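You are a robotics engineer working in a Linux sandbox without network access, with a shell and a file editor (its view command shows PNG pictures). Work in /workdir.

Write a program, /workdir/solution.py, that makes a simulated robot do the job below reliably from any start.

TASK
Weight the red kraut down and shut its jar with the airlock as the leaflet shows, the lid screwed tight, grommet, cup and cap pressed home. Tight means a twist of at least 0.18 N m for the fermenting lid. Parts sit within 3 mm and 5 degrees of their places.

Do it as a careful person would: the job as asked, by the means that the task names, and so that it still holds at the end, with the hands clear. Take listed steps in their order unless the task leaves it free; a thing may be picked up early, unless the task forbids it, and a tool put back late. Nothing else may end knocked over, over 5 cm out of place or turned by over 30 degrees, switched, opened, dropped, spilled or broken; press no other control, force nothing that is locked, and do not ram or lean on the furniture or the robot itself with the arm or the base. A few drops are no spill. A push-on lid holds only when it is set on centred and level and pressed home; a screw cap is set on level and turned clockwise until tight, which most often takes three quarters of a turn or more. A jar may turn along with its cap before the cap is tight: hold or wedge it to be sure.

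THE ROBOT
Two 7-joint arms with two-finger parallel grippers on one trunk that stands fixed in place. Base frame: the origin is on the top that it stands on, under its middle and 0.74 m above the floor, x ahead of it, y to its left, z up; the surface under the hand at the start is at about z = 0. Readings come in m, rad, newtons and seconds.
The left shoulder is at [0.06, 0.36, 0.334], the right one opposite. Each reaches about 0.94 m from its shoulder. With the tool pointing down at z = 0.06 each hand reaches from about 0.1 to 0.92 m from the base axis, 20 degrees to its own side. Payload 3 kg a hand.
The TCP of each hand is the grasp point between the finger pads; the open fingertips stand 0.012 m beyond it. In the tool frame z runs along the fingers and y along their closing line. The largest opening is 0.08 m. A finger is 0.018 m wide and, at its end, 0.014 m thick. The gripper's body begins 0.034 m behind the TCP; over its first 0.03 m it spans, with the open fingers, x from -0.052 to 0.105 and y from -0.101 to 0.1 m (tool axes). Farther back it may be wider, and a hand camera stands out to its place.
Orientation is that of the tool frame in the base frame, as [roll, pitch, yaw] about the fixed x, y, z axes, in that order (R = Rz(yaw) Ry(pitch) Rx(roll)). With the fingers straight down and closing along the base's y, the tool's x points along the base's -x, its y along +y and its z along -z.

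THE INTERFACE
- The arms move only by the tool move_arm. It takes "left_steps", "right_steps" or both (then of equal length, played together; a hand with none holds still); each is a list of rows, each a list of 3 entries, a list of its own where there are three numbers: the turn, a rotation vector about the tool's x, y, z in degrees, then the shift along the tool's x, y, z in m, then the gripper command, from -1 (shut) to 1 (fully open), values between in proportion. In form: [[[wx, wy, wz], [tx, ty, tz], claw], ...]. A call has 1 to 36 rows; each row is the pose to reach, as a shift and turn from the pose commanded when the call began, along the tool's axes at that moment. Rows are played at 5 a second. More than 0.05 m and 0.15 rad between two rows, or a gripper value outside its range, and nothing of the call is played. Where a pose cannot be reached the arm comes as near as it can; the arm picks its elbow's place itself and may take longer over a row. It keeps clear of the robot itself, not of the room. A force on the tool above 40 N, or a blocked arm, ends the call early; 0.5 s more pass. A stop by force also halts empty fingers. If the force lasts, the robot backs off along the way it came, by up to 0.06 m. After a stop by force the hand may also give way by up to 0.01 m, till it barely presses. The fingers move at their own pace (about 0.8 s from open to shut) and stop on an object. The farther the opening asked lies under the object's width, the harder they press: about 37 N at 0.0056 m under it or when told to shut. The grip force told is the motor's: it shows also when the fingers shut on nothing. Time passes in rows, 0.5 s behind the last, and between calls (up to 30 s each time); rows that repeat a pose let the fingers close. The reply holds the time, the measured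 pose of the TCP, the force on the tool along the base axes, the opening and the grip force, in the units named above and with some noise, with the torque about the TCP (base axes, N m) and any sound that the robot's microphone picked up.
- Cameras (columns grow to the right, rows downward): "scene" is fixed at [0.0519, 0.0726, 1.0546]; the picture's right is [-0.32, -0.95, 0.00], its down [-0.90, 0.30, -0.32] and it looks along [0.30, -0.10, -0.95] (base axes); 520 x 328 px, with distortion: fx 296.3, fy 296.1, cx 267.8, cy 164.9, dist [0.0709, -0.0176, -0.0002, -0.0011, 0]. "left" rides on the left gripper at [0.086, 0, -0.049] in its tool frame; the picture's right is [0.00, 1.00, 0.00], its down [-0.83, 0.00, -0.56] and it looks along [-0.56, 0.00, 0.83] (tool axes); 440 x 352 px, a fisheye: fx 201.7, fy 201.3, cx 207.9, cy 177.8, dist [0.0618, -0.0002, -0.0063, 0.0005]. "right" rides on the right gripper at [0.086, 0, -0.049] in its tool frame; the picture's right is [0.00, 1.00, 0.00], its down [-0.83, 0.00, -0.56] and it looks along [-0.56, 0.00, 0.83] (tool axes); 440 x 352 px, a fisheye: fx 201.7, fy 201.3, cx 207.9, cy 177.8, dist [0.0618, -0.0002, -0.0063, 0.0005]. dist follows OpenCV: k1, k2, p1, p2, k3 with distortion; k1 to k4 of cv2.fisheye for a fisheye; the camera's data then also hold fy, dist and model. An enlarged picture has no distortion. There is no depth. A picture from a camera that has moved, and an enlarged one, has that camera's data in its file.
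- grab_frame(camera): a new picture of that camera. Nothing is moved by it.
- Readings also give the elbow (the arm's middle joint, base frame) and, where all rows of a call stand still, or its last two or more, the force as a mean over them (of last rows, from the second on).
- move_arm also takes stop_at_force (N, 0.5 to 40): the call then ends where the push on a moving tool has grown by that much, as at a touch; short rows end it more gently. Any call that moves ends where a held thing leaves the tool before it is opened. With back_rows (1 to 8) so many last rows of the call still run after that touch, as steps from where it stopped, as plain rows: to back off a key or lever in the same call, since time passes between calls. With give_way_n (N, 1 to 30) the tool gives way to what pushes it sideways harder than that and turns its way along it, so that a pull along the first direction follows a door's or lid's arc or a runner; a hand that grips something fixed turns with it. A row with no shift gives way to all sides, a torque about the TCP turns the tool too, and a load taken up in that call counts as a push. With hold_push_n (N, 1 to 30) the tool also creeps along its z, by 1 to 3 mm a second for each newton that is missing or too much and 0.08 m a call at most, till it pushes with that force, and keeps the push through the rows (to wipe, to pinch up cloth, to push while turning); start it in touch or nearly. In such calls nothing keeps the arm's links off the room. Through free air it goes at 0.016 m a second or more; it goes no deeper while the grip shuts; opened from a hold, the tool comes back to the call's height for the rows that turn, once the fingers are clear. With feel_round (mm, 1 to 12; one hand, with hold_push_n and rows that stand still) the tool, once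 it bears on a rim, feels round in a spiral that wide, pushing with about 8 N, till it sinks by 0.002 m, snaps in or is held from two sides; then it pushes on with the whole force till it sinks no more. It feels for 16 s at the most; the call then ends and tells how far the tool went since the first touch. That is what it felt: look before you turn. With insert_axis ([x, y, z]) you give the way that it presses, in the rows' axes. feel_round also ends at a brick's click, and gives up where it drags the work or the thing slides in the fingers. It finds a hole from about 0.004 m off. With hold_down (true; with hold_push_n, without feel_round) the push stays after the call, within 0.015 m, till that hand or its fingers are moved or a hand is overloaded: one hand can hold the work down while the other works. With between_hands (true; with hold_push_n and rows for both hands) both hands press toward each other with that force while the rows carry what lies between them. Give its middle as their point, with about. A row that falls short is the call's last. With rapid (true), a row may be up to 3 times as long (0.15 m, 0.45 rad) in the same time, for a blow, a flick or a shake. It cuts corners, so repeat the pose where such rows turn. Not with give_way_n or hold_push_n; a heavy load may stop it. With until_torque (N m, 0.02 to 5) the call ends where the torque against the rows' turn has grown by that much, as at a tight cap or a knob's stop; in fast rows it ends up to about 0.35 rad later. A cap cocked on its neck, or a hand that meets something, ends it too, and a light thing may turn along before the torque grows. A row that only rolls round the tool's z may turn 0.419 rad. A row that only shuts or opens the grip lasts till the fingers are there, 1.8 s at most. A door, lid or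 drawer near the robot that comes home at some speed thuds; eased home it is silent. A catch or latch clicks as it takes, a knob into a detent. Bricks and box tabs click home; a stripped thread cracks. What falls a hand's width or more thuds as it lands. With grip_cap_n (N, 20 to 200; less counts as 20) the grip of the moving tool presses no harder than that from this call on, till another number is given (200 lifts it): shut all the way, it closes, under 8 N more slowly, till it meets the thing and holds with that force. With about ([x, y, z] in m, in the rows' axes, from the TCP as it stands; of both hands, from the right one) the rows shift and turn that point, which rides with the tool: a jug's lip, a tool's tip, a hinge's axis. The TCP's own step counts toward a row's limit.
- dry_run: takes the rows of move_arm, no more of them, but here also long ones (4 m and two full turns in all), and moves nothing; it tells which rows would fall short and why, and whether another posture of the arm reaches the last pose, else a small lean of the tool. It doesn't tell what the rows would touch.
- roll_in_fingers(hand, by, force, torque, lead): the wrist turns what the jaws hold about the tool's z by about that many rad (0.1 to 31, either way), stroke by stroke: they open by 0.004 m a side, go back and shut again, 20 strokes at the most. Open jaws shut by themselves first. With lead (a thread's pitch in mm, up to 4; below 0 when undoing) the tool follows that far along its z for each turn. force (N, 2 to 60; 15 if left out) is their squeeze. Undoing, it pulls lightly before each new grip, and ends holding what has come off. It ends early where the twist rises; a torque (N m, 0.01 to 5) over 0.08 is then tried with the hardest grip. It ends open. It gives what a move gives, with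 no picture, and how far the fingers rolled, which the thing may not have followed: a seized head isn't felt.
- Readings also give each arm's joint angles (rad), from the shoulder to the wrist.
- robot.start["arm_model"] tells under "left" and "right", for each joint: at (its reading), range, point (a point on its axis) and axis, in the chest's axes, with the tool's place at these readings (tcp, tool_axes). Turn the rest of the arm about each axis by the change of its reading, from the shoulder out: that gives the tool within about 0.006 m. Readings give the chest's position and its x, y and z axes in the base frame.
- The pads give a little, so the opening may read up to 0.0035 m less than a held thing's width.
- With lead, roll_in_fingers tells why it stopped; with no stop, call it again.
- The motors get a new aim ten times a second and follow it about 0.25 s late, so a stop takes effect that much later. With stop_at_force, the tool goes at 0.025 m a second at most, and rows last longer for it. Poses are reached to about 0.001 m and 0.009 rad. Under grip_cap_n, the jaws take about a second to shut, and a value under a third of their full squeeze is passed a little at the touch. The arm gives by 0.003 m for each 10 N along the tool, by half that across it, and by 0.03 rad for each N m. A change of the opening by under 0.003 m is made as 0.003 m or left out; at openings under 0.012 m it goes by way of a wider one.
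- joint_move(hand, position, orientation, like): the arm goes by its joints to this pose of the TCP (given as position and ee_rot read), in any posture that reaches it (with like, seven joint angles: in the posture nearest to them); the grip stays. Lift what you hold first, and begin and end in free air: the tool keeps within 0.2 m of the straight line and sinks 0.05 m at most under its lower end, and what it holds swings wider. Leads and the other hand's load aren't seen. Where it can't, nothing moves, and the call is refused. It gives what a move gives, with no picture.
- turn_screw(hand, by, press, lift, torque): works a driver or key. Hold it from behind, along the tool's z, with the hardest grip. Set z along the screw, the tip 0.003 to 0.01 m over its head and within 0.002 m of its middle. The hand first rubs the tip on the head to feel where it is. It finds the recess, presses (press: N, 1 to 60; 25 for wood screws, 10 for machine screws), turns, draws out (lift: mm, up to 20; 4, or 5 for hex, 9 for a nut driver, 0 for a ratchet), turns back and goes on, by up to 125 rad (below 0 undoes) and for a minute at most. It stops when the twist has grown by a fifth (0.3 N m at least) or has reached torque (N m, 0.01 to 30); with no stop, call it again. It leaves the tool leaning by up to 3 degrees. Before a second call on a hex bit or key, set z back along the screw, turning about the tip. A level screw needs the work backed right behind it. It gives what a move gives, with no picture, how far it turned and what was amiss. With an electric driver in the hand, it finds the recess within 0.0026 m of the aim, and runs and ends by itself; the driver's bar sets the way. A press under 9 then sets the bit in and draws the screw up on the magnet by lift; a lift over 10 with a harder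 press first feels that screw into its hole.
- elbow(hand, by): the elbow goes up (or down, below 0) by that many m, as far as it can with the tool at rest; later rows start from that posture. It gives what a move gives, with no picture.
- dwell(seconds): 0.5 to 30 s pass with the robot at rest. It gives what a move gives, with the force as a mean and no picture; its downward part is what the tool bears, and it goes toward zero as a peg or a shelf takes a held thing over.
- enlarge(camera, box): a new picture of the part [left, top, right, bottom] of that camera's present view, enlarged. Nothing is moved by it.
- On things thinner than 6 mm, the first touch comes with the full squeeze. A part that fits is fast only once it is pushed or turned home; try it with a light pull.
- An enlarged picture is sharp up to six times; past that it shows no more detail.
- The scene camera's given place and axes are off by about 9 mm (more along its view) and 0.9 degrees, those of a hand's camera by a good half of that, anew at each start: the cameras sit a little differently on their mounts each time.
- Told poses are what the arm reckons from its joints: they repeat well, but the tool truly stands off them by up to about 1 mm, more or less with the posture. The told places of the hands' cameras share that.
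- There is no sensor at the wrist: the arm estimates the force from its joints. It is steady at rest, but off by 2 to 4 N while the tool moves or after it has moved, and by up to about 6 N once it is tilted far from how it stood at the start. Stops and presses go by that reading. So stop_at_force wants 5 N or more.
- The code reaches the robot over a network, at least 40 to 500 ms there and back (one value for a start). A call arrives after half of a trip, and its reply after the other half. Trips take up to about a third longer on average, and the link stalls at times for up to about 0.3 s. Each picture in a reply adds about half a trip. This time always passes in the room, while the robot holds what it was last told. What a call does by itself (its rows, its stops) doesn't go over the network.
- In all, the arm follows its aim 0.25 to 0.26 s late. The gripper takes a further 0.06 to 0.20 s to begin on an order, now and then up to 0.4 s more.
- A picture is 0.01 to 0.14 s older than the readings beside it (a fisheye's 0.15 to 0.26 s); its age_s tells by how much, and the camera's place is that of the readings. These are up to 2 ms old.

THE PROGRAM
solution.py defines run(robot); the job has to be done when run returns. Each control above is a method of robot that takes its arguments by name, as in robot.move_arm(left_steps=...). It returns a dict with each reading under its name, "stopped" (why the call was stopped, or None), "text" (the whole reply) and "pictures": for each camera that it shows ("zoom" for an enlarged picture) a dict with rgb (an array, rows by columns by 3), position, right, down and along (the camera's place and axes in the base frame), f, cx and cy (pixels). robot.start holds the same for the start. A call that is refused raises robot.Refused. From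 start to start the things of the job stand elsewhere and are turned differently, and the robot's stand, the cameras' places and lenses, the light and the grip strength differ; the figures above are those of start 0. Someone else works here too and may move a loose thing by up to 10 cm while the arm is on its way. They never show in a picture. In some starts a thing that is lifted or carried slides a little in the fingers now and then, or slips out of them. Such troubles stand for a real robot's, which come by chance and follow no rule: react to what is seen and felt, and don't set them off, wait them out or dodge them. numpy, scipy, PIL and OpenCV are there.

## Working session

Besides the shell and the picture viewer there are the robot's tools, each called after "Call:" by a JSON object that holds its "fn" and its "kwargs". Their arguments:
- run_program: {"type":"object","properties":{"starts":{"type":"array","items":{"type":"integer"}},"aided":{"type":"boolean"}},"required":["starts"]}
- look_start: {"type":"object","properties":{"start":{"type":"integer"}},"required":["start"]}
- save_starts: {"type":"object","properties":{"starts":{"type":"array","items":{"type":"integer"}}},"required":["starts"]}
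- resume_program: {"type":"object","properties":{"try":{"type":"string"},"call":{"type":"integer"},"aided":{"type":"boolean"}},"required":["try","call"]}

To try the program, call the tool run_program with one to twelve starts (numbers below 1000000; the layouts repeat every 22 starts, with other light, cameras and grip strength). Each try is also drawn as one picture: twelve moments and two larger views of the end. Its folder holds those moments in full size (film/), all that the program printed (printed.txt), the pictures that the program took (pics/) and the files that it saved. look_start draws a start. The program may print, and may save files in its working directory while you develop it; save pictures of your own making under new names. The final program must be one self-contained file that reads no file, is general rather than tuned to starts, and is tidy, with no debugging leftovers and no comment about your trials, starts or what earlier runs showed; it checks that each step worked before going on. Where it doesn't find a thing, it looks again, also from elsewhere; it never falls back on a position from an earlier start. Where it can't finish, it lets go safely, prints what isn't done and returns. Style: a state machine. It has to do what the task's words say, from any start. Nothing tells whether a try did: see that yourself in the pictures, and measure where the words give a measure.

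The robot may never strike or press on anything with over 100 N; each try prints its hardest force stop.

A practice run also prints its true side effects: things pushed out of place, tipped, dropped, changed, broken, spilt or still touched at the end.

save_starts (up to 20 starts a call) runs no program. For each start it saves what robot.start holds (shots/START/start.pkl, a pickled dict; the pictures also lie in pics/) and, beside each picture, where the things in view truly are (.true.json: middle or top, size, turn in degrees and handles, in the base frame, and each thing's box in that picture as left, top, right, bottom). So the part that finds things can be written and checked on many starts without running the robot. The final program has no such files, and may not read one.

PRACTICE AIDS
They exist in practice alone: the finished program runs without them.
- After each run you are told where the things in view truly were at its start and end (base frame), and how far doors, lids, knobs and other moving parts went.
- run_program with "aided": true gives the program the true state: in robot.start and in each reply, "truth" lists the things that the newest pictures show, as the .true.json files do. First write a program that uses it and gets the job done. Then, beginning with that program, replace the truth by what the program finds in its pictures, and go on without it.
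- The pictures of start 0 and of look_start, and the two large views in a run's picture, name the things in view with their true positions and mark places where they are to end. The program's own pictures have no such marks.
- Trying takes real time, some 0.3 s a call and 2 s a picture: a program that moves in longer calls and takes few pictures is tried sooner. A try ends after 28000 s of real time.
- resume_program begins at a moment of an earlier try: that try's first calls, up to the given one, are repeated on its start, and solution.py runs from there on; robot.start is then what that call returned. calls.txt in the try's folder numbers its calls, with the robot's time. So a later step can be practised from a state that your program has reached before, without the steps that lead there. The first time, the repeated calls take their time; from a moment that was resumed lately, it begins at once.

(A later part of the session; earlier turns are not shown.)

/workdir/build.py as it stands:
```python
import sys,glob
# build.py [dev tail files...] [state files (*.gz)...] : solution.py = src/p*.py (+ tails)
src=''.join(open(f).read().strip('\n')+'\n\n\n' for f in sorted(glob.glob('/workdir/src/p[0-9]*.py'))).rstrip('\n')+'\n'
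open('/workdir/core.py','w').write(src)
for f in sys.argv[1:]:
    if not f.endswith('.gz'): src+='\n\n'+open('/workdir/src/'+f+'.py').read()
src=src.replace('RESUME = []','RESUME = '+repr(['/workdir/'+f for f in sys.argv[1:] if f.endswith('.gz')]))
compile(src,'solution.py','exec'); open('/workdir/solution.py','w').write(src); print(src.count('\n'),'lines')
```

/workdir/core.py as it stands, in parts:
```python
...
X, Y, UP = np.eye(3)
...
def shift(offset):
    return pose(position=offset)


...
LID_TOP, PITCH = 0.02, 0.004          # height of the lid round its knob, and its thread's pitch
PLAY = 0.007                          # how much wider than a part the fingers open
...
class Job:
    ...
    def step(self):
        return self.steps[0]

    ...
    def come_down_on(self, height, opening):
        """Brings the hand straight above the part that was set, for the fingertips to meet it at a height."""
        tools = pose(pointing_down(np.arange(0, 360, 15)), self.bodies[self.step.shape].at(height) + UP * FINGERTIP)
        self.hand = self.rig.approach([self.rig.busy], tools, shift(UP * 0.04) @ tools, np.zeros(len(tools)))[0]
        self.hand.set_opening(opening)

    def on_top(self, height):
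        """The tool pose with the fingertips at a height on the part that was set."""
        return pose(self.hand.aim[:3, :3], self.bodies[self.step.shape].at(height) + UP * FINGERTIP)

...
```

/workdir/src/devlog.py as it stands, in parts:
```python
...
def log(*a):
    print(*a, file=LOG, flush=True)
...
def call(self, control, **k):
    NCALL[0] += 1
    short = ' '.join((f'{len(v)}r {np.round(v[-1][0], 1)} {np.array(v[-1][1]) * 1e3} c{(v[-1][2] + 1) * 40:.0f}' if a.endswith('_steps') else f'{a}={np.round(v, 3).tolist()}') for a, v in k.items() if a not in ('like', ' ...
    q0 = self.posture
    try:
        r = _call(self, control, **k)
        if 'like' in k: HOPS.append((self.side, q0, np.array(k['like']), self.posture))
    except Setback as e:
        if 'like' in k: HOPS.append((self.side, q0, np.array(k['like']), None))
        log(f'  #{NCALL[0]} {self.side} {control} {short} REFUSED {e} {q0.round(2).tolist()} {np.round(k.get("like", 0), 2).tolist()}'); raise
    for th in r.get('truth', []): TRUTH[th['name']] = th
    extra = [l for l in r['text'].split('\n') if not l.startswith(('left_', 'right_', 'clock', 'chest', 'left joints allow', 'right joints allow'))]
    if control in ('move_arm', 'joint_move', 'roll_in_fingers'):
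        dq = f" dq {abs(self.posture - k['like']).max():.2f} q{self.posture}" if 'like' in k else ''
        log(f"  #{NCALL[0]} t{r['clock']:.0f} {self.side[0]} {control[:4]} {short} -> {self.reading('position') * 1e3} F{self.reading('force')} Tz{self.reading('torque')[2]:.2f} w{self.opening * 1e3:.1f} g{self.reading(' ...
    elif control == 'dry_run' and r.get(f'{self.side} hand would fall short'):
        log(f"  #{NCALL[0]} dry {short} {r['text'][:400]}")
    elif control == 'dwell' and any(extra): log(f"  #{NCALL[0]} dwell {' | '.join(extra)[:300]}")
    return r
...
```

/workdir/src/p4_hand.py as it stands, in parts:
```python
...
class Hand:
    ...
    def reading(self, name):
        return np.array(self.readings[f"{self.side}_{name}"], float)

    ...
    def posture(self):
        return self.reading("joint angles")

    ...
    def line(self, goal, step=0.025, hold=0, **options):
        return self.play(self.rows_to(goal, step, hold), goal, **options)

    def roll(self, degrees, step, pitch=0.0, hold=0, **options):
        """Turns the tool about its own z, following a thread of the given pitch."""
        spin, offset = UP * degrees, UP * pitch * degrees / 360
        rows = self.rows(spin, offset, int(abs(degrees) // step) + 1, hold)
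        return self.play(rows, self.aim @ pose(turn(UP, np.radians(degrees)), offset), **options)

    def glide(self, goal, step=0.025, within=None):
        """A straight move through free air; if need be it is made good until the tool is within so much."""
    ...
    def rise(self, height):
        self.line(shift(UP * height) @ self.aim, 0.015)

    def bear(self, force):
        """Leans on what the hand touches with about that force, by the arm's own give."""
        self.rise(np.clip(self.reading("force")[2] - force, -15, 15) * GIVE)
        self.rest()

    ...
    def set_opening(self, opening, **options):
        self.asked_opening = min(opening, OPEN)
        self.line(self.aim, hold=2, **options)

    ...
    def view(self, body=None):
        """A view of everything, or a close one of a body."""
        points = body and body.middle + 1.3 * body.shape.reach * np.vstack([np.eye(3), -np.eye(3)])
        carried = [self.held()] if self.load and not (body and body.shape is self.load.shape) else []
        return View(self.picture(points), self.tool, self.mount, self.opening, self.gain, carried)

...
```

Call:
{"fn": "resume_program", "kwargs": {"try": "020_start1", "call": 248, "aided": true}}

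```text
start 1: the program ran to its end; ended at 892 s after 316 calls; force stops 1, the hardest at 40 N; side effects: none; picture: runs/022_start1/film.png
truly, at the start (base frame, m): kraut jar middle [0.272, -0.041, 0.061], turned 98.0 degrees; packing disc middle [0.177, 0.197, 0.025], turned 3.0 degrees; pickling weight middle [0.278, 0.356, 0.021], turned 136.0 degrees; jar seal middle [0.376, 0.135, 0.015], turned 152.0 degrees; airlock bell middle [0.283, -0.312, 0.029], turned 122.0 degrees; fermenting lid middle [0.235, -0.216, 0.03], turned -89.0 degrees; rubber grommet middle [0.328, -0.31, 0.02], turned -25.0 degrees; airlock cup middle [0.434, -0.257, 0.028], turned -57.0 degrees; airlock cap middle [0.427, -0.324, 0.023], turned 166.0 degrees; kraut jar leaflet middle [0.582, 0.037, 0.133], turned -87.0 degrees; kraut jar parts board middle [0.311, -0.245, 0.015], turned -89.0 degrees; blue t-shirt middle [0.285, -0.566, 0.028], its own corners (two of the hem, then the upper outer ends) [[0.222, -0.548, 0.002], [0.251, -0.635, 0.002], [0.281, -0.662, 0.001], [0.241, -0.484, 0.001]], the middle of its top edge [0.385, -0.587, 0.002], 20% lying open
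truly, at the end (base frame, m): kraut jar middle [0.273, -0.039, 0.061], turned 63.0 degrees; packing disc middle [0.274, -0.039, 0.103], turned 46.0 degrees; pickling weight middle [0.275, -0.039, 0.106], turned -149.0 degrees; airlock bell middle [0.273, -0.038, 0.191], turned 127.0 degrees; fermenting lid middle [0.273, -0.039, 0.128], turned -2.0 degrees; rubber grommet middle [0.273, -0.039, 0.148], turned -37.0 degrees; airlock cup middle [0.273, -0.039, 0.174], turned -50.0 degrees; airlock cap middle [0.273, -0.039, 0.204], turned -159.0 degrees; blue t-shirt middle [0.285, -0.566, 0.028], its own corners (two of the hem, then the upper outer ends) [[0.222, -0.548, 0.002], [0.251, -0.635, 0.002], [0.281, -0.662, 0.001], [0.241, -0.484, 0.001]], the middle of its top edge [0.385, -0.587, 0.002], 20% lying open; kraut jar parts board middle [0.311, -0.245, 0.015], turned -89.0 degrees; kraut jar parts board middle [0.315, 0.23, 0.005], turned -90.0 degrees
lid [0.2 0.3 0.6] 0.2
grommet [0.1 0.4 1.1] 0.4
  press 8 0.7;  press 14 -0.3;  press 20 -0.3;  press 25 -0.3;  press 30 -0.4;grommet [ 0.1 -0.1  0. ] 0.2
cup [ 0.5 -0.1  2.1] 0.1
  press 8 1.5;  press 14 1.3;  press 20 0.4;  press 25 0.4;  press 30 0.4;cup [ 0.5 -0.1  0.8] 0.2
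bell [ 0.2  0.1 -1.7] 0.1
cap: the cup is not made out
cap [0.1 0.3 5.3] 1.2
  press 8 6.7;  press 14 6.5;  press 20 5.3;  press 25 5.2;  press 30 5.1;cap [-0.5  0.1  3.6] 0.8
Done.
```

```bash
cd /workdir && ./lg 022_start1 "" 42 250 | sed -e 's/ r move / /'; ./lg 022_start1 "== set_on cup" 200 200 | sed -e 's/ r move / /' | grep -v " join " 
```

```text
== screw lid cpu0 
 #249 t388 r join -> [273.3 -40.9 187.8] F[0.1 0.2 0.3] Tz0.10 w79.9 g0 
 #251 t390 3r [ 0. -0. 0.] c62 -> [273.1 -40.9 187.8] F[0.3 0.2 0.2] Tz0.09 w61.9 g0 
 #252 t391 1r [ 0. -0. 0.] [-0. -0. 14.] c62 -> [273.4 -40.5 173.6] F[-0.5 -0.7 0.8] Tz0.13 w61.9 g0 
 #254 t394 5r [ 0. -0. 0.] [ 0. -0. 20.] c62 stop_at_force=10 -> [273.3 -41.1 153.1] F[-0.5 0.2 0.8] Tz0.05 w61.9 g0 
 #255 t395 1r [ -0. -0. -10.2] c62 -> [273.4 -41.1 153.3] F[ 0.3 -0.4 0.2] Tz0.10 w61.9 g0 
 #256 t397 7r [ 0. -0. -0.] [ 0. 0. 12.] c62 stop_at_force=5 -> [273.3 -40.8 147.4] F[-0.7 -1.5 0.7] Tz0.08 w61.9 g0 TOUCH r5
 #257 t399 3r [ 0. -0. -0.] c0 grip_cap_n=40 -> [273.2 -40.5 147.5] F[-0.4 -1.5 0.2] Tz0.11 w47.9 g36 
 #258 t400 1r [ 0. -0. -0.] [0. 0. 4.4] c0 -> [273.3 -40.5 147.4] F[-3.3 -5.4 11.9] Tz0.11 w47.9 g37 
 #260 t409 34r [ 0. 0. 235.] [0. 0. 2.6] c0 until_torque=0.2 -> [272.4 -40.5 144.5] F[-8. -5.5 13.5] Tz0.06 w47.9 g37 
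 #261 t411 3r [ 0. -0. -0.] c62 -> [272.4 -40.5 144.5] F[ 0.4 -0.7 -0.1] Tz0.05 w61.9 g0 
 #262 t412 1r [ 0. -0. -0.] [ 0. -0. -9.] c62 -> [273.5 -40.6 150. ] F[ 0.6 0.1 -0.8] Tz0.09 w61.9 g0 
 #263 t416 12r [ -0. -0. -229.6] c62 -> [273. -40.9 148.7] F[ 1.1 0.1 -0.2] Tz0.11 w61.9 g0 
 #264 t417 7r [ 0. -0. -0.] [ 0. 0. 12.] c62 stop_at_force=5 -> [273.2 -40.6 144.8] F[-0.1 0.1 1.1] Tz0.00 w61.9 g0 TOUCH r5
 #265 t419 3r [ 0. -0. -0.] c0 grip_cap_n=40 -> [273.2 -40.5 144.8] F[0. 0.3 0.5] Tz0.02 w46.6 g37 
 #266 t420 1r [ 0. -0. -0.] [0. 0. 4.4] c0 -> [273.2 -40.5 144.8] F[-2.7 -3.7 12.3] Tz0.03 w46.6 g37 
 #268 t431 34r [ 0. 0. 235.] [0. 0. 2.6] c0 until_torque=0.2 -> [272.5 -40.5 141.9] F[-6.4 -5.5 14.3] Tz0.01 w46.2 g36 
 #269 t434 3r [ 0. -0. -0.] c62 -> [272.5 -40.5 142. ] F[ 0.3 -1.2 0.5] Tz0.02 w62.6 g0 
 #270 t434 1r [ 0. -0. -0.] [ 0. -0. -9.] c62 -> [272.3 -40.3 146. ] F[ 0. 0.3 -0.8] Tz0.07 w62.6 g0 
 #271 t438 12r [ -0. -0. -238.5] c62 -> [273.3 -40.8 146.2] F[ 0. -0.1 0. ] Tz0.10 w62.6 g0 
 #272 t439 7r [ 0. 0. 12.] c62 stop_at_force=5 -> [273.5 -40.6 142.2] F[-0.4 0. 1.7] Tz0.08 w62.6 g0 TOUCH r5
 #273 t441 3r [0. 0. 0.] c0 grip_cap_n=40 -> [273.4 -40.4 142.3] F[ 0. -0.4 0.7] Tz0.06 w46.6 g37 
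 #274 t442 1r [0. 0. 4.3] c0 -> [273.4 -40.4 142.2] F[-2.7 -4. 11.9] Tz0.06 w46.6 g37 
 #276 t447 34r [ 0. 0. 235.] [0. 0. 2.6] c0 until_torque=0.2 -> [273.7 -41. 141.1] F[ 0.3 -1. 0.6] Tz-0.03 w46.2 g36 stopped in row 12 (right hand): the torque grew by the amount asked; the commanded pose is now the measured one
 #277 t448 1r [-0. -0. 4.3] c0 -> [273.7 -41. 141.1] F[-2.6 -4. 12.3] Tz0.01 w46.2 g36 
 #279 t451 5r [ 0. 0. 10.] [0. 0. 0.1] c0 -> [273.4 -39.8 141.2] F[-0.5 -1.9 11.5] Tz0.25 w46.6 g37 
 #280 t453 5r [ 0. 0. 10.] [0. 0. 0.1] c0 -> [274.3 -39.8 141. ] F[1.8 0.9 7.3] Tz0.41 w46.6 g37 
 #281 t455 5r [ 0. 0. 10.] [0. 0. 0.1] c0 -> [273.8 -39.8 141. ] F[ 1.5 -0.7 9.9] Tz0.25 w46.9 g37 
 #282 t456 5r [ 0. 0. 10.] [0. 0. 0.1] c0 -> [273.7 -39.6 141.1] F[ 1. -1.4 3.4] Tz0.25 w46.9 g37 stops so far: 1, the hardest at 40 N | stopped in row 3 (right hand): the force on the tool passed its limit at 40 N (the readings are from after
 #283 t458 3r [0. 0. 0.] c62 -> [273.7 -39.6 141.1] F[ 1. -0.2 0.1] Tz0.03 w61.9 g0 stops so far: 1, the hardest at 40 N
 #284 t459 1r [ 0. -0. -9.] c62 -> [273.4 -40. 150. ] F[-0.5 0.2 -1.2] Tz0.02 w61.9 g0 stops so far: 1, the hardest at 40 N
 #285 t461 6r [ -0. -0. -113.2] c62 -> [273.6 -39.8 150.1] F[ 2.3 -0.5 0.2] Tz-0.05 w61.9 g0 stops so far: 1, the hardest at 40 N
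 #286 t463 6r [-0. -0. 12.] c62 stop_at_force=5 -> [274.3 -39.6 141.3] F[ 0.7 -1.1 0.6] Tz0.03 w61.9 g0 stops so far: 1, the hardest at 40 N | TOUCH r6
 #287 t464 3r [0. 0. 0.] c0 grip_cap_n=40 -> [273.4 -38.9 141.3] F[1.4 3.5 0.1] Tz-0.02 w47.9 g37 stops so far: 1, the hardest at 40 N
 #288 t466 1r [-0. -0. 4.5] c0 -> [273.5 -38.8 141.3] F[-3.9 -1.3 12.6] Tz0.17 w47.9 g37 stops so far: 1, the hardest at 40 N
 #289 dwell stops so far: 1, the hardest at 40 N
 #290 t468 34r [ 0. 0. 235.] [0. 0. 2.6] c0 until_torque=0.2 -> [273.7 -39.3 141.1] F[2.1 0.8 0.4] Tz-0.11 w47.9 g37 stops so far: 1, the hardest at 40 N | stopped in row 2 (right hand): the torque grew by the amount asked; the commanded pose 
 #291 t469 1r [-0. 0. 4.4] c0 -> [273.7 -39.2 141.1] F[-2. -7.7 14.5] Tz0.22 w47.9 g37 stops so far: 1, the hardest at 40 N
 #292 dwell stops so far: 1, the hardest at 40 N
 #293 t472 5r [ 0. 0. 10.] [0. 0. 0.1] c0 -> [274.2 -38.6 141. ] F[-2.2 -3.4 11.3] Tz0.62 w47.9 g37 stops so far: 1, the hardest at 40 N
 #294 t475 3r [0. 0. 0.] c62 -> [274.2 -38.6 141. ] F[ 0.6 -0.1 -1.1] Tz-0.01 w61.9 g0 stops so far: 1, the hardest at 40 N
 #295 t476 1r [ 0. -0. -9.] c62 -> [273.1 -38.6 145.6] F[ 0.4 -1.3 -0.5] Tz-0.10 w61.9 g0 stops so far: 1, the hardest at 40 N
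== set_on cup cpu19 
 #399 dwell stops so far: 1, the hardest at 40 N
 F20 measure grommet v[27] foot [274.5 -39.4 138.8] tilt 0.1 moved [ 0.8 -1. -0.9] 0.1deg q0.95 o0.92 err [ 1.5 -0.4 -0.2] tilt 0 
 #402 t645 5r [ 0.2 0. -0. ] [-8.8 59.6 89.3] c0 -> [277.1 -40.6 216.4] F[-1. 1.5 1.1] Tz0.21 w34.0 g18 stops so far: 1, the hardest at 40 N
 #403 dwell stops so far: 1, the hardest at 40 N
 F21 measure cup v[28] foot [274.6 -39.5 172.1] tilt 0.9 moved [-0.1 0.1 0.7] 1.1deg q0.64 o0.92 err [ 1.1 -0.7 0.1] tilt 1 
 F22 measure grommet v[27, 29] foot [274.1 -39. 138.2] tilt 0.1 moved [-0.4 0.4 -1.4] 0.1deg q0.91 o0.92 err [ 1.1 -0. -0.8] tilt 0 
 #406 t649 1r [ 0. -1.1 0. ] [-8.5 0.1 1.6] c0 -> [276.1 -40.4 208.3] F[-2.1 1.7 2.3] Tz0.25 w34.0 g17 stops so far: 1, the hardest at 40 N
 #407 dwell stops so far: 1, the hardest at 40 N
 #408 t653 9r [ 0.1 0. -0. ] [-25.9 -0. 1.7] c0 stop_at_force=7 -> [276.3 -40. 186.7] F[-2.4 2.9 2.7] Tz0.36 w34.0 g17 stops so far: 1, the hardest at 40 N | TOUCH r9
 above seat 1.7 off [0.1 0.4] tilt 0.1 lean 86
 #409 t655 3r [0. 0. 0.] c42 grip_cap_n=200 -> [276.2 -40.1 186.7] F[-2.3 3.1 1.3] Tz0.39 w42.2 g0 stops so far: 1, the hardest at 40 N
 #410 t656 4r [ 0. 0. -25.] c42 -> [297.9 -52.2 188.4] F[-2.8 3.7 0.9] Tz0.30 w42.2 g0 stops so far: 1, the hardest at 40 N
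 #411 t658 5r [59.9 0.1 -4. ] c42 -> [297.3 -52.4 248.4] F[-2. 2.1 -0.1] Tz0.27 w42.2 g0 stops so far: 1, the hardest at 40 N
 #412 t660 3r [0. 0. 0.] c80 -> [297.5 -52.4 248.3] F[-1.7 2.3 -0.1] Tz0.29 w79.9 g0 stops so far: 1, the hardest at 40 N
== check cup cpu19 
 #415 dwell stops so far: 1, the hardest at 40 N
 #420 dwell stops so far: 1, the hardest at 40 N
 F23 measure cup v[30, 32] foot [273.9 -38.8 142.8] tilt 0.1 moved [-0.3 -0.1 0.5] 0.2deg q0.58 o0.97 err [0.8 0.3 0.8] tilt 0 
 F24 measure grommet v[31, 33] foot [273.4 -38.6 139.5] tilt 0.0 moved [-0.7 0.4 -0.1] 0.0deg q0.94 o0.68 err [0.4 0.4 0.5] tilt 0 
== press cup cpu20 
 #425 t678 3r [0. 0. 0.] c20 -> [273.5 -38.7 253. ] F[1.5 1. 0. ] Tz0.00 w19.7 g0 stops so far: 1, the hardest at 40 N
 #426 t679 2r [-0. -0. 32.] c20 -> [273.9 -39. 220.6] F[ 0.7 -0.4 -0.8] Tz0.10 w19.7 g0 stops so far: 1, the hardest at 40 N
 #427 dwell stops so far: 1, the hardest at 40 N
 #428 t683 9r [ 0. -0. 16.] c20 stop_at_force=6 -> [274.2 -38.5 212.6] F[ 0.9 -0.3 -0.3] Tz-0.02 w19.7 g0 stops so far: 1, the hardest at 40 N | TOUCH r7
 #429 t686 9r [0. 0. 0.] c20 hold_push_n=8 -> [274. -38.2 212.5] F[1.1 0. 6.9] Tz0.03 w19.7 g0 stops so far: 1, the hardest at 40 N
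 #430 t688 9r [0. 0. 0.] c20 hold_push_n=14 -> [274.2 -38.1 212.3] F[-0.4 -1.3 14. ] Tz0.01 w19.7 g0 stops so far: 1, the hardest at 40 N
 #431 t691 9r [0. 0. 0.] c20 hold_push_n=20 -> [274.4 -38.1 211.4] F[-1.5 -5.8 21. ] Tz0.06 w19.7 g0 heard: snap | stops so far: 1, the hardest at 40 N
 #432 t693 9r [0. 0. 0.] c20 hold_push_n=25 -> [274.4 -38.1 211.4] F[-2.5 -4.8 25.5] Tz0.05 w19.7 g0 stops so far: 1, the hardest at 40 N
 #433 t696 9r [0. 0. 0.] c20 hold_push_n=30 -> [274.5 -38. 211.4] F[-3.3 -5.5 28.2] Tz0.04 w19.7 g0 stops so far: 1, the hardest at 40 N
 #434 t697 3r [ 0.2 -0. -40. ] c20 -> [274. -39.4 239.6] F[ 1.2 0.6 -1.6] Tz0.15 w19.7 g0 stops so far: 1, the hardest at 40 N
 #435 t699 3r [0. 0. 0.] c80 -> [274.1 -39.3 239.4] F[ 1.3 0.4 -1.7] Tz0.15 w79.6 g0 stops so far: 1, the hardest at 40 N
== check cup cpu20 
 #438 dwell stops so far: 1, the hardest at 40 N
 #443 dwell stops so far: 1, the hardest at 40 N
 F25 measure cup v[34, 36] foot [274.1 -38.5 141.4] tilt 0.2 moved [ 0.2 0.2 -1.3] 0.1deg q0.58 o0.97 err [1. 0.5 0.4] tilt 0 
 F26 measure grommet v[35, 37] foot [273.6 -38.4 139.6] tilt 0.0 moved [ 0.2 0.2 -0. ] 0.0deg q0.91 o0.69 err [0.6 0.6 0.6] tilt 0 
== find bell cpu21 
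 truth jar:[273. -39. 61.]t0y63.0 packing disc:[274. -39. 103.]t0y46.0 weight:[275. -39. 106.]t0y-149.0 seal:[273. -41. 119.]t0y-114.0 lid:[273. -39. 128.]t0y-2.0 grommet:[273. -39. 149.]t0y-37.0 cup:
 #448 dwell stops so far: 1, the hardest at 40 N
 F27 identify bell v[38] foot [ 279.9 -310.6 5.9] tilt 6.0 moved [-3.1 -0.1 -0.3] 6.0deg q1.00 o0.62 err [-1.4 0.3 -4.4] tilt 0 margin 100
 #451 dwell stops so far: 1, the hardest at 40 N
 F28 identify bell v[39, 38] foot [ 283.3 -312.7 10.4] tilt 0.6 moved [ 1.7 -1. 4.6] 0.6deg q0.89 o0.76 err [ 0.5 -0.6 0.2] tilt 0 margin 106
== pick bell cpu23 
 #456 t740 3r [0. 0. 0.] c26 -> [ 337.5 -303. 99.2] F[ 0.2 1. -0.6] Tz0.14 w25.8 g0 stops so far: 1, the hardest at 40 N
 #457 dwell stops so far: 1, the hardest at 40 N
 F29 measure bell v[41] foot [ 284.1 -312.4 10.2] tilt 0.1 moved [ 0.7 0.4 -0.2] 0.6deg q0.98 o0.84 err [ 1.1 -0.4 -0. ] tilt 0 
 #459 t743 2r [-0.2 -0.5 -0.2] [-0.1 -0. 39.8] c26 -> [ 308.1 -308.2 73.2] F[ 0.3 0.8 -0.4] Tz0.26 w25.8 g0 stops so far: 1, the hardest at 40 N
 #460 dwell stops so far: 1, the hardest at 40 N
 #461 t746 6r [-0. 0. 30.] c26 stop_at_force=8 -> [ 286.3 -311.8 52.8] F[1.3 1.5 1.6] Tz0.18 w25.8 g0 stops so far: 1, the hardest at 40 N
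 #462 t748 3r [0. 0. 0.] c0 grip_cap_n=20 -> [ 286. -311.8 52.7] F[1.1 1.5 1.8] Tz0.19 w18.4 g18 stops so far: 1, the hardest at 40 N
 #463 t750 5r [ 14.9 0. -13.4] c0 -> [ 286.2 -312. 73.1] F[ 0.1 1.3 -0.9] Tz0.08 w18.4 g18 stops so far: 1, the hardest at 40 N
 #464 t752 4r [ 37.2 0. -33.4] c0 -> [ 285.9 -311.6 122.9] F[ 0.7 1.6 -0.9] Tz0.19 w18.4 g18 stops so far: 1, the hardest at 40 N
== examine bell cpu29 
 #465 dwell stops so far: 1, the hardest at 40 N
 F30 measure bell v[42] foot [ 283.5 -312.3 79.5] tilt 0.3 moved [-0.4 -0.3 -0.8] 0.4deg q0.91 o0.81 err [ 0.5 -0.2 -0.7] tilt 0 
== set_on bell cpu29 
 #469 dwell stops so far: 1, the hardest at 40 N
 F31 measure cup v[44] foot [274.1 -38.5 141.1] tilt 0.0 moved [ 0. 0. -0.3] 0.0deg q0.58 o1.00 err [1.2 0.5 0.1] tilt 0 
 #472 t760 2r [-0.1 -0. 0.1] [17. -0.1 38.5] c0 -> [276.2 -37.8 262.4] F[0.4 1.4 0.3] Tz0.22 w18.4 g18 stops so far: 1, the hardest at 40 N
 #473 dwell stops so far: 1, the hardest at 40 N
 F32 measure bell v[45] foot [276.8 -37.8 218.6] tilt 4.1 moved [ 2.6 0.8 -0.6] 4.1deg q0.99 o0.63 err [ 2.5 0.8 -1.7] tilt 0 
 F33 measure cup v[44, 46] foot [274.2 -38.6 141.1] tilt 0.0 moved [ 0.1 -0. -0.3] 0.0deg q0.62 o0.94 err [1.2 0.4 0.1] tilt 0 
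 #476 t763 1r [0.1 4.1 0.1] [-5.9 -0.1 4.6] c0 -> [277.1 -37.5 255. ] F[-0.7 2. 0.7] Tz0.22 w18.4 g18 stops so far: 1, the hardest at 40 N
 #477 dwell stops so far: 1, the hardest at 40 N
 #478 t769 15r [-33.2 -0.2 25.7] c0 stop_at_force=7 -> [277.1 -37.6 214.3] F[0.1 1.5 1.7] Tz0.21 w18.4 g18 stops so far: 1, the hardest at 40 N | TOUCH r15
 above seat -1.9 off [0. 0.3] tilt 0.0 lean 52
 #479 t770 3r [0. 0. 0.] c26 grip_cap_n=200 -> [277.1 -37.6 214.3] F[0.1 1.5 1.3] Tz0.20 w26.2 g0 stops so far: 1, the hardest at 40 N
 #480 t772 4r [ -0. -0. -25.] c26 -> [296.1 -33.3 229.8] F[-0.1 1.4 -0.6] Tz0.16 w26.2 g0 stops so far: 1, the hardest at 40 N
 #481 t773 4r [ 47.5 0.2 -36.7] c26 -> [296.1 -33.2 289.7] F[-0.8 1.5 -1.6] Tz0.23 w26.2 g0 stops so far: 1, the hardest at 40 N
 #482 t776 3r [0. 0. 0.] c80 -> [296.2 -33.2 289.8] F[-1. 1.5 -1.4] Tz0.20 w79.9 g0 stops so far: 1, the hardest at 40 N
== check bell cpu29 
 #484 dwell stops so far: 1, the hardest at 40 N
 #488 dwell stops so far: 1, the hardest at 40 N
 F34 measure bell v[47, 49] foot [274.4 -38.4 170.7] tilt 0.1 moved [ 0.1 -0.1 0.2] 0.1deg q0.94 o0.78 err [ 1.3 -0.4 -1.5] tilt 0 
 F35 measure cup v[48, 50] foot [274.2 -38.5 140.8] tilt 0.1 moved [-0.1 0.1 -0.6] 0.1deg q0.54 o0.90 err [ 1.1 0.5 -0.2] tilt 0 
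== find cap cpu30 
 truth jar:[273. -39. 61.]t0y63.0 packing disc:[274. -39. 103.]t0y46.0 weight:[275. -39. 106.]t0y-149.0 seal:[273. -41. 119.]t0y-114.0 bell:[273. -38. 191.]t0y127.0 lid:[273. -39. 128.]t0y-2.0 grommet
 #492 dwell stops so far: 1, the hardest at 40 N
 F36 identify cap v[51] foot [ 428.2 -324.9 10.2] tilt 2.2 moved [ 0.7 -2.7 -2.8] 2.2deg q0.93 o0.89 err [ 0.8 -0.7 -0.8] tilt 0 margin 77
 #495 dwell stops so far: 1, the hardest at 40 N
 F37 identify cap v[52, 51] foot [ 427.9 -324.4 10.5] tilt 0.6 moved [0.1 0.2 0.3] 0.6deg q0.94 o0.92 err [ 0.8 -0.4 -0.5] tilt 0 margin 126
== pick cap cpu32 
 #500 t801 3r [0. 0. 0.] c49 -> [ 446.8 -320.9 93.3] F[0. 0.8 0.8] Tz0.06 w49.0 g0 stops so far: 1, the hardest at 40 N
 #501 dwell stops so far: 1, the hardest at 40 N
 F38 measure cap v[54] foot [ 427.8 -324.2 10.2] tilt 0.4 moved [-0.1 0.2 -0.2] 0.3deg q0.98 o0.92 err [ 0.7 -0.3 -0.8] tilt 0 
 #503 t804 2r [-0.2 0.2 -0.1] [-0.2 0. 40.2] c49 -> [ 436.2 -323.4 55.1] F[0.5 0.3 0.3] Tz0.11 w49.0 g0 stops so far: 1, the hardest at 40 N
 #504 dwell stops so far: 1, the hardest at 40 N
 #505 t807 6r [ 0. 0. 30.] c49 stop_at_force=8 -> [ 428.4 -323.8 26.4] F[0.7 1.1 0. ] Tz0.11 w49.0 g0 stops so far: 1, the hardest at 40 N
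 #506 t809 3r [0. 0. 0.] c0 grip_cap_n=20 -> [ 428.3 -323.8 26.6] F[1.5 1.6 2.6] Tz0.14 w42.2 g18 stops so far: 1, the hardest at 40 N
 #507 t811 4r [ 5.4 0.1 -19.3] c0 -> [ 428.4 -324.1 46.6] F[ 0.8 0. -1.6] Tz0.02 w42.2 g18 stops so far: 1, the hardest at 40 N
 #508 t812 4r [ 13.5 0.1 -48.1] c0 -> [ 428.1 -324.2 96.3] F[ 1. 0.6 -1. ] Tz0.02 w42.2 g19 stops so far: 1, the hardest at 40 N
== examine cap cpu34 
 #509 dwell stops so far: 1, the hardest at 40 N
 F39 measure cap v[55] foot [ 428.1 -324. 79.5] tilt 0.8 moved [ 0.3 0.2 -0.7] 0.3deg q0.99 o0.96 err [ 1. -0.1 -0.5] tilt 0 
== set_on cap cpu34 
 #513 dwell stops so far: 1, the hardest at 40 N
 F40 measure cup v[57] FAILED foot [274.2 -38.5 141.4] tilt 0.0 moved 0.0deg q0.42 o0.85 err [1.2 0.5 0.4] tilt 0 
== note cap cpu35 the cup is not made out
== recover cap cpu35 
 #516 t822 5r [ 16.6 -0.5 -57.7] c0 -> [338. -21.2 310.1] F[ 1. 0. -1.5] Tz-0.04 w42.2 g18 stops so far: 1, the hardest at 40 N
== examine cap cpu35 
 #517 dwell stops so far: 1, the hardest at 40 N
 F41 measure cap v[58] foot [337.6 -21.3 293.1] tilt 0.3 moved [-0.1 0. 0.1] 0.2deg q0.87 o0.98 err [ 1.5 0.7 -0.9] tilt 0 
== set_on cap cpu35 
 #521 dwell stops so far: 1, the hardest at 40 N
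 F42 measure cup v[60] foot [273.9 -38.3 141. ] tilt 0.0 moved [-0.2 0.2 -0.4] 0.0deg q0.47 o0.83 err [0.9 0.7 0. ] tilt 0 
 #524 t830 3r [58.9 0.5 30.5] c0 -> [274.7 -37.9 236.5] F[ 1.3 1.3 -0.4] Tz0.01 w42.2 g18 stops so far: 1, the hardest at 40 N
 #525 dwell stops so far: 1, the hardest at 40 N
 F43 measure cap v[61] foot [274.1 -38.3 219.4] tilt 0.1 moved [-0. -0. 0.1] 0.1deg q0.87 o0.93 err [ 1.1 0.7 -0.6] tilt 0 
 F44 measure cup v[60, 62] foot [273.9 -38.2 140.6] tilt 0.1 moved [-0. 0.1 -0.8] 0.1deg q0.58 o0.94 err [ 0.9 0.8 -0.4] tilt 0 
 #528 t833 1r [-0.1 0. -0. ] [-2.3 0.1 7.7] c0 -> [274.8 -37.8 228.4] F[ 1.4 -0.2 -0.7] Tz0.03 w42.2 g18 stops so far: 1, the hardest at 40 N
 #529 dwell stops so far: 1, the hardest at 40 N
 #530 t837 10r [-7.6 0.2 26.2] c0 stop_at_force=7 -> [274.8 -37.5 209.6] F[0.7 0.3 1.7] Tz0.00 w42.2 g18 stops so far: 1, the hardest at 40 N | TOUCH r9
 above seat 4.8 off [0.5 0.4] tilt 0.1 lean 16
 #531 t839 3r [0. 0. 0.] c49 grip_cap_n=200 -> [274.7 -37.5 209.6] F[0.9 0.5 0.3] Tz0.00 w49.0 g0 stops so far: 1, the hardest at 40 N
 #532 t841 4r [ 0. -0. -25.] c49 -> [279.3 -32.5 234. ] F[ 1.3 -0.4 -1.8] Tz-0.12 w49.0 g0 stops so far: 1, the hardest at 40 N
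 #533 t842 5r [ 16.6 -0.5 -57.7] c49 -> [278.4 -32.9 293.5] F[ 0.8 0. -1.7] Tz-0.10 w49.0 g0 stops so far: 1, the hardest at 40 N
 #534 t844 3r [0. 0. 0.] c80 -> [278.6 -32.9 293.4] F[ 0.8 -0.4 -1.8] Tz-0.10 w79.9 g0 stops so far: 1, the hardest at 40 N
== check cap cpu36 
 #536 dwell stops so far: 1, the hardest at 40 N
 #540 dwell stops so far: 1, the hardest at 40 N
 F45 measure cap v[63, 65] foot [273.3 -38.2 193.2] tilt 1.2 moved [-1.1 -0.4 0.5] 1.2deg q0.94 o0.98 err [0.5 0.9 0.2] tilt 0 
 F46 measure cup v[64, 66] foot [273.2 -38.5 141.1] tilt 0.2 moved [-0.7 -0.3 -0.3] 0.2deg q0.72 o0.92 err [0.3 0.5 0.1] tilt 0 
== press cap cpu36 
 #545 t858 3r [0. 0. 0.] c16 -> [274.3 -37.7 269.3] F[ 2. -0.5 0.5] Tz0.01 w16.0 g0 stops so far: 1, the hardest at 40 N
 #546 t860 2r [-0. -0. 32.] c16 -> [274.5 -37.4 236.4] F[ 0.6 -0.4 0.9] Tz0.10 w16.0 g0 stops so far: 1, the hardest at 40 N
 #547 dwell stops so far: 1, the hardest at 40 N
 #548 t863 9r [ 0. -0. 16.] c16 stop_at_force=6 -> [274.3 -37.3 230.8] F[ 0.5 -0.3 1. ] Tz-0.01 w16.0 g0 stops so far: 1, the hardest at 40 N | TOUCH r6
 #549 t866 9r [0. 0. 0.] c16 hold_push_n=8 -> [274.4 -37.1 230.6] F[-0.1 -1.4 7.6] Tz-0.01 w16.0 g0 stops so far: 1, the hardest at 40 N
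 #550 t868 9r [0. 0. 0.] c16 hold_push_n=14 -> [274.2 -37.1 230.4] F[ 0.2 -1. 12.3] Tz0.08 w16.0 g0 stops so far: 1, the hardest at 40 N
 #551 t871 9r [0. 0. 0.] c16 hold_push_n=20 -> [274.4 -37.3 229.2] F[-4.1 -3.4 20.7] Tz0.05 w16.0 g0 heard: snap | stops so far: 1, the hardest at 40 N
 #552 t873 9r [0. 0. 0.] c16 hold_push_n=25 -> [274.4 -37.2 229.1] F[-5.4 -5. 25.4] Tz0.08 w16.0 g0 stops so far: 1, the hardest at 40 N
 #553 t876 9r [0. 0. 0.] c16 hold_push_n=30 -> [274.3 -37.1 229. ] F[-3.9 -5.9 29.7] Tz0.09 w16.0 g0 stops so far: 1, the hardest at 40 N
 #554 t877 3r [ 0.1 -0.1 -40. ] c16 -> [273.9 -37.5 257. ] F[ 1. 0.9 -1.6] Tz0.00 w16.0 g0 stops so far: 1, the hardest at 40 N
 #555 t880 3r [0. 0. 0.] c80 -> [274. -37.6 256.7] F[ 0.9 1. -1.9] Tz0.01 w79.9 g0 stops so far: 1, the hardest at 40 N
== check cap cpu36 
 #557 dwell stops so far: 1, the hardest at 40 N
 #561 dwell stops so far: 1, the hardest at 40 N
 F47 measure cap v[67, 69] foot [273.1 -38.1 191.5] tilt 0.8 moved [-0.2 0.1 -1.6] 0.6deg q0.96 o0.98 err [ 0.3 0.9 -0.5] tilt 0 
 F48 measure cup v[68, 70] foot [273.6 -38.2 141. ] tilt 0.2 moved [ 0.4 0.2 -0.4] 0.2deg q0.73 o0.89 err [0.7 0.7 0. ] tilt 0 
== finish cpu37 
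cpu37
```

View /workdir/runs/022_start1/film.png

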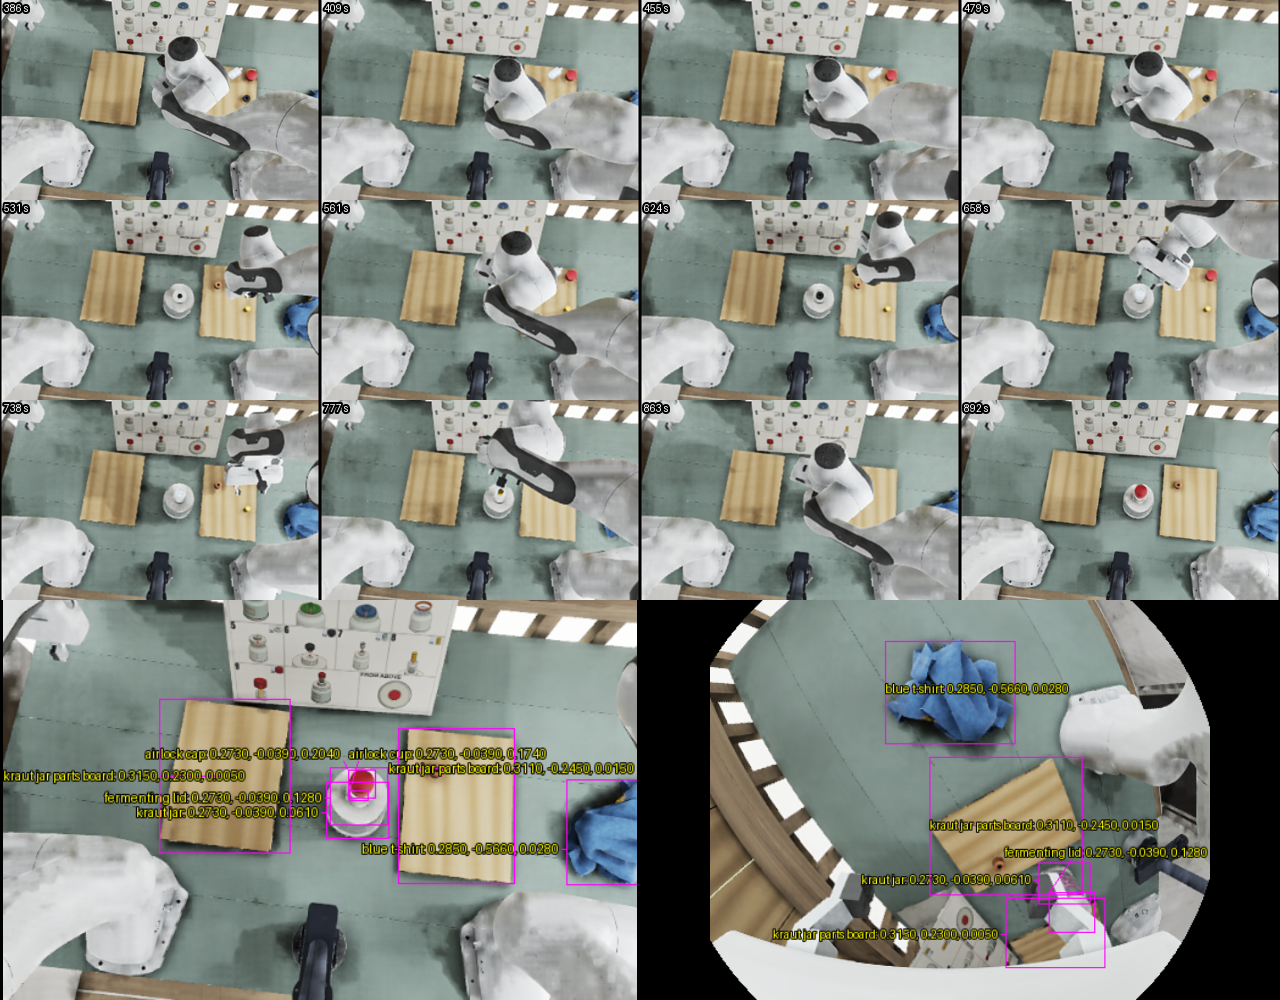

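```bash
cd /workdir && grep -h "#282 " runs/022_start1/log.txt | cut -c150-900; python3 - <<'EOF'
def sub(path, old, new, count=1):
    s=open(path).read(); assert old in s, (path, old); open(path,'w').write(s.replace(old,new,count))
sub('/workdir/src/devlog.py',"('left_', 'right_', 'clock',","('stops so far', 'left_', 'right_', 'clock',")
EOF
cat > src/probe.py <<'EOF'
def tr(hand, *names):
    hand.view()
    log('   TRUTH', ' '.join(f"{n[:9]}:{np.array(t['centre']) * 1e3}t{t.get('tilt')}y{t.get('yaw')}" for n, t in TRUTH.items() if any(k in n for k in names) and 'board' not in n and 'leaf' not in n), 'q7', round(hand.posture[6], 2), 'T', hand.reading('torque') * 100, 'F', hand.reading('force'))
def probe(job):
    job.come_down_on(LID_TOP, job.step.width + 2 * PLAY)
    hand = job.hand; job.width = job.step.width
    hand.glide(shift(UP * 0.026) @ job.on_top(LID_TOP), within=0.0007)
    hand.glide(shift(-UP * 0.02) @ hand.aim, 0.005)
    tr(hand, 'kraut jar', 'lid')
    for _ in range(4):
        hand.roll(np.degrees(hand.arm.low[6] + 0.7 - hand.posture[6]), 20)
        hand.line(shift(-UP * 0.012) @ hand.aim, 0.002, stop_at_force=5)
        hand.set_opening(0, grip_cap_n=40)
        hand.bear(18)
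        stopped = hand.roll(175, 5, PITCH, until_torque=0.17)["stopped"]
        tr(hand, 'kraut jar', 'lid')
        if stopped:
            for torque in (0.2, 0.25, 0.3, 0.35, 0.4):
                hand.bear(18)
                hand.roll(24, 1.5, until_torque=torque)
                tr(hand, 'kraut jar', 'lid')
            break
        hand.set_opening(job.width + 2 * PLAY)
        hand.rise(0.009)
    hand.set_opening(job.width + 2 * PLAY)
    hand.rise(0.04)
    tr(hand, 'kraut jar', 'lid')
EOF
sed -i 's/- force, -15, 15) \* GIVE/- force, -20, 20) * GIVE/' src/p4_hand.py
python3 build.py devlog probe runs/020_start1/state_248.gz
```

```text
 stopped in row 3 (right hand): the force on the tool passed its limit at 40 N (the readings are from after the stop); the commanded pose is now the measured one
1909 lines
```

Call:
{"fn": "resume_program", "kwargs": {"try": "020_start1", "call": 248, "aided": true}}

```text
start 1: the program ran to its end; ended at 448 s after 37 calls; force stops 0; side effects: none; picture: runs/023_start1/film.png
truly, at the start (base frame, m): kraut jar middle [0.272, -0.041, 0.061], turned 98.0 degrees; packing disc middle [0.177, 0.197, 0.025], turned 3.0 degrees; pickling weight middle [0.278, 0.356, 0.021], turned 136.0 degrees; jar seal middle [0.376, 0.135, 0.015], turned 152.0 degrees; airlock bell middle [0.283, -0.312, 0.029], turned 122.0 degrees; fermenting lid middle [0.235, -0.216, 0.03], turned -89.0 degrees; rubber grommet middle [0.328, -0.31, 0.02], turned -25.0 degrees; airlock cup middle [0.434, -0.257, 0.028], turned -57.0 degrees; airlock cap middle [0.427, -0.324, 0.023], turned 166.0 degrees; kraut jar leaflet middle [0.582, 0.037, 0.133], turned -87.0 degrees; kraut jar parts board middle [0.311, -0.245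, 0.015], turned -89.0 degrees; blue t-shirt middle [0.285, -0.566, 0.028], its own corners (two of the hem, then the upper outer ends) [[0.222, -0.548, 0.002], [0.251, -0.635, 0.002], [0.281, -0.662, 0.001], [0.241, -0.484, 0.001]], the middle of its top edge [0.385, -0.587, 0.002], 20% lying open
truly, at the end (base frame, m): kraut jar middle [0.273, -0.041, 0.061], turned 98.0 degrees; packing disc middle [0.274, -0.04, 0.103], turned 81.0 degrees; pickling weight middle [0.274, -0.039, 0.106], turned -114.0 degrees; airlock bell middle [0.283, -0.312, 0.029], turned 122.0 degrees; fermenting lid middle [0.273, -0.041, 0.132], turned 27.0 degrees; rubber grommet middle [0.328, -0.31, 0.02], turned -25.0 degrees; airlock cup middle [0.431, -0.26, 0.027], turned -139.0 degrees; airlock cap middle [0.427, -0.324, 0.023], turned 166.0 degrees; kraut jar parts board middle [0.311, -0.245, 0.015], turned -89.0 degrees; kraut jar parts board middle [0.315, 0.23, 0.005], turned -90.0 degrees; kraut jar leaflet middle [0.582, 0.037, 0.133], turned -87.0 degrees
```

```bash
cd /workdir && ./lg 023_start1 "" 60 220 | sed -e 's/ r move / /; s/\[ *-*0\. *-*0\. *-*0\. *\] //'
```

```text
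 #249 t388 r join -> [273. -41.2 187.3] F[-0.2 0.8 0.4] Tz0.14 w79.9 g0 
 #251 t390 3r c62 -> [272.9 -41.2 187.5] F[-0.2 0.8 0.2] Tz0.13 w61.9 g0 
 #252 t391 1r [-0. -0. 14.] c62 -> [273.2 -40.7 173.7] F[-0.5 -0.4 0. ] Tz0.07 w61.9 g0 
 #254 t394 5r [ 0. -0. 20.] c62 stop_at_force=10 -> [272.9 -40.7 153.2] F[-0.4 -0.1 1.1] Tz0.09 w61.9 g0 
 TRUTH kraut jar:[272. -41. 61.]t0y98.0 fermentin:[272. -41. 135.]t0y-134.0 q7 -2.77 T [-2. -6. 9.] F [-0.4 -0.1 1.1]
 #256 t396 1r [ -0. -0. -10.3] c62 -> [273. -40.8 153.3] F[ 0. -0.1 0.7] Tz0.03 w61.9 g0 
 #257 t398 7r [ 0. 0. 12.] c62 stop_at_force=5 -> [273.3 -40.9 147.2] F[-0.7 -1.6 1.8] Tz0.08 w61.9 g0 TOUCH r5
 #258 t400 3r c0 grip_cap_n=40 -> [273.1 -40.8 147.3] F[-0.6 -1.1 1.2] Tz0.06 w47.9 g37 
 #259 t401 1r [0. 0. 5.] c0 -> [273.2 -40.7 147.3] F[-3.7 -5.2 15.1] Tz0.07 w47.9 g37 
 #261 t407 36r [ 0. 0. 175.] [0. 0. 1.9] c0 until_torque=0.17 -> [273.1 -41.1 146.4] F[-0.7 -1.5 3.3] Tz0.06 w47.9 g37 stopped in row 17 (right hand): the torque grew by the amount asked; the commanded pose is now
 TRUTH kraut jar:[272. -41. 61.]t0y98.0 fermentin:[272. -41. 134.]t0y146.0 q7 -1.56 T [ 5. -13. 6.] F [-0.7 -1.5 3.3]
 #263 t409 1r [-0. 0. 4.4] c0 -> [273.1 -41.1 146.4] F[-3.2 -4.6 13.8] Tz0.08 w47.9 g37 
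 #265 t415 17r [ 0. 0. 24.] c0 until_torque=0.2 -> [273. -41.2 146.1] F[-2.3 -4.1 12.9] Tz0.15 w47.9 g37 
 TRUTH kraut jar:[272. -41. 61.]t0y98.0 fermentin:[272. -41. 133.]t0y122.0 q7 -1.16 T [-1. 1. 15.] F [-2.3 -4.1 12.9]
 #267 t416 1r [-0. 0. 1.5] c0 -> [273.1 -41.2 146.1] F[-3.5 -5.1 16.4] Tz0.14 w47.9 g37 
 #269 t422 17r [ 0. 0. 24.] c0 until_torque=0.25 -> [272.9 -41.1 145.6] F[-3.2 -5.2 15.3] Tz0.05 w47.9 g37 
 TRUTH kraut jar:[272. -41. 61.]t0y98.0 fermentin:[272. -41. 133.]t0y98.0 q7 -0.75 T [ 2. 13. 5.] F [-3.2 -5.2 15.3]
 #271 t423 1r [-0. 0. 0.8] c0 -> [273. -41. 145.6] F[-3.9 -6. 18.5] Tz0.04 w47.9 g37 
 #273 t430 17r [ 0. 0. 24.] c0 until_torque=0.3 -> [272.9 -40.8 145.3] F[-4.6 -6.4 19.1] Tz0.11 w47.9 g37 
 TRUTH kraut jar:[273. -41. 61.]t0y98.0 fermentin:[273. -41. 133.]t0y74.0 q7 -0.34 T [-5. 5. 11.] F [-4.6 -6.4 19.1]
 #275 t431 1r [ 0. -0. -0.3] c0 -> [272.9 -40.8 145.3] F[-4.5 -6.5 19.1] Tz0.11 w47.9 g37 
 #277 t436 17r [ 0. 0. 24.] c0 until_torque=0.35 -> [272.9 -40.7 145.1] F[-4.7 -2. 14.7] Tz0.07 w47.9 g37 
 TRUTH kraut jar:[273. -41. 61.]t0y98.0 fermentin:[273. -41. 133.]t0y50.0 q7 0.07 T [ 7. 14. 7.] F [-4.7 -2. 14.7]
 #279 t438 1r [0. 0. 1.] c0 -> [272.9 -40.5 145.2] F[-5.8 -3.6 18.5] Tz0.03 w47.9 g37 
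 #281 t444 17r [ 0. 0. 24.] c0 until_torque=0.4 -> [272.9 -40.3 145. ] F[-5. -2.7 17.9] Tz0.11 w47.6 g37 
 TRUTH kraut jar:[273. -41. 61.]t0y98.0 fermentin:[273. -41. 132.]t0y27.0 q7 0.48 T [-6. 18. 11.] F [-5. -2.7 17.9]
 #283 t446 3r c62 -> [272.9 -40.3 145. ] F[ 0.2 0. -0.2] Tz0.11 w61.5 g0 
 #284 t448 3r [ -0.1 -0.1 -40. ] c62 -> [273. -41.1 179.5] F[ 0.2 -0.1 -0.6] Tz0.02 w61.5 g0 
 TRUTH kraut jar:[273. -41. 61.]t0y98.0 fermentin:[273. -41. 132.]t0y27.0 q7 0.41 T [-1. 5. 2.] F [ 0.2 -0.1 -0.6]
cpu0
```

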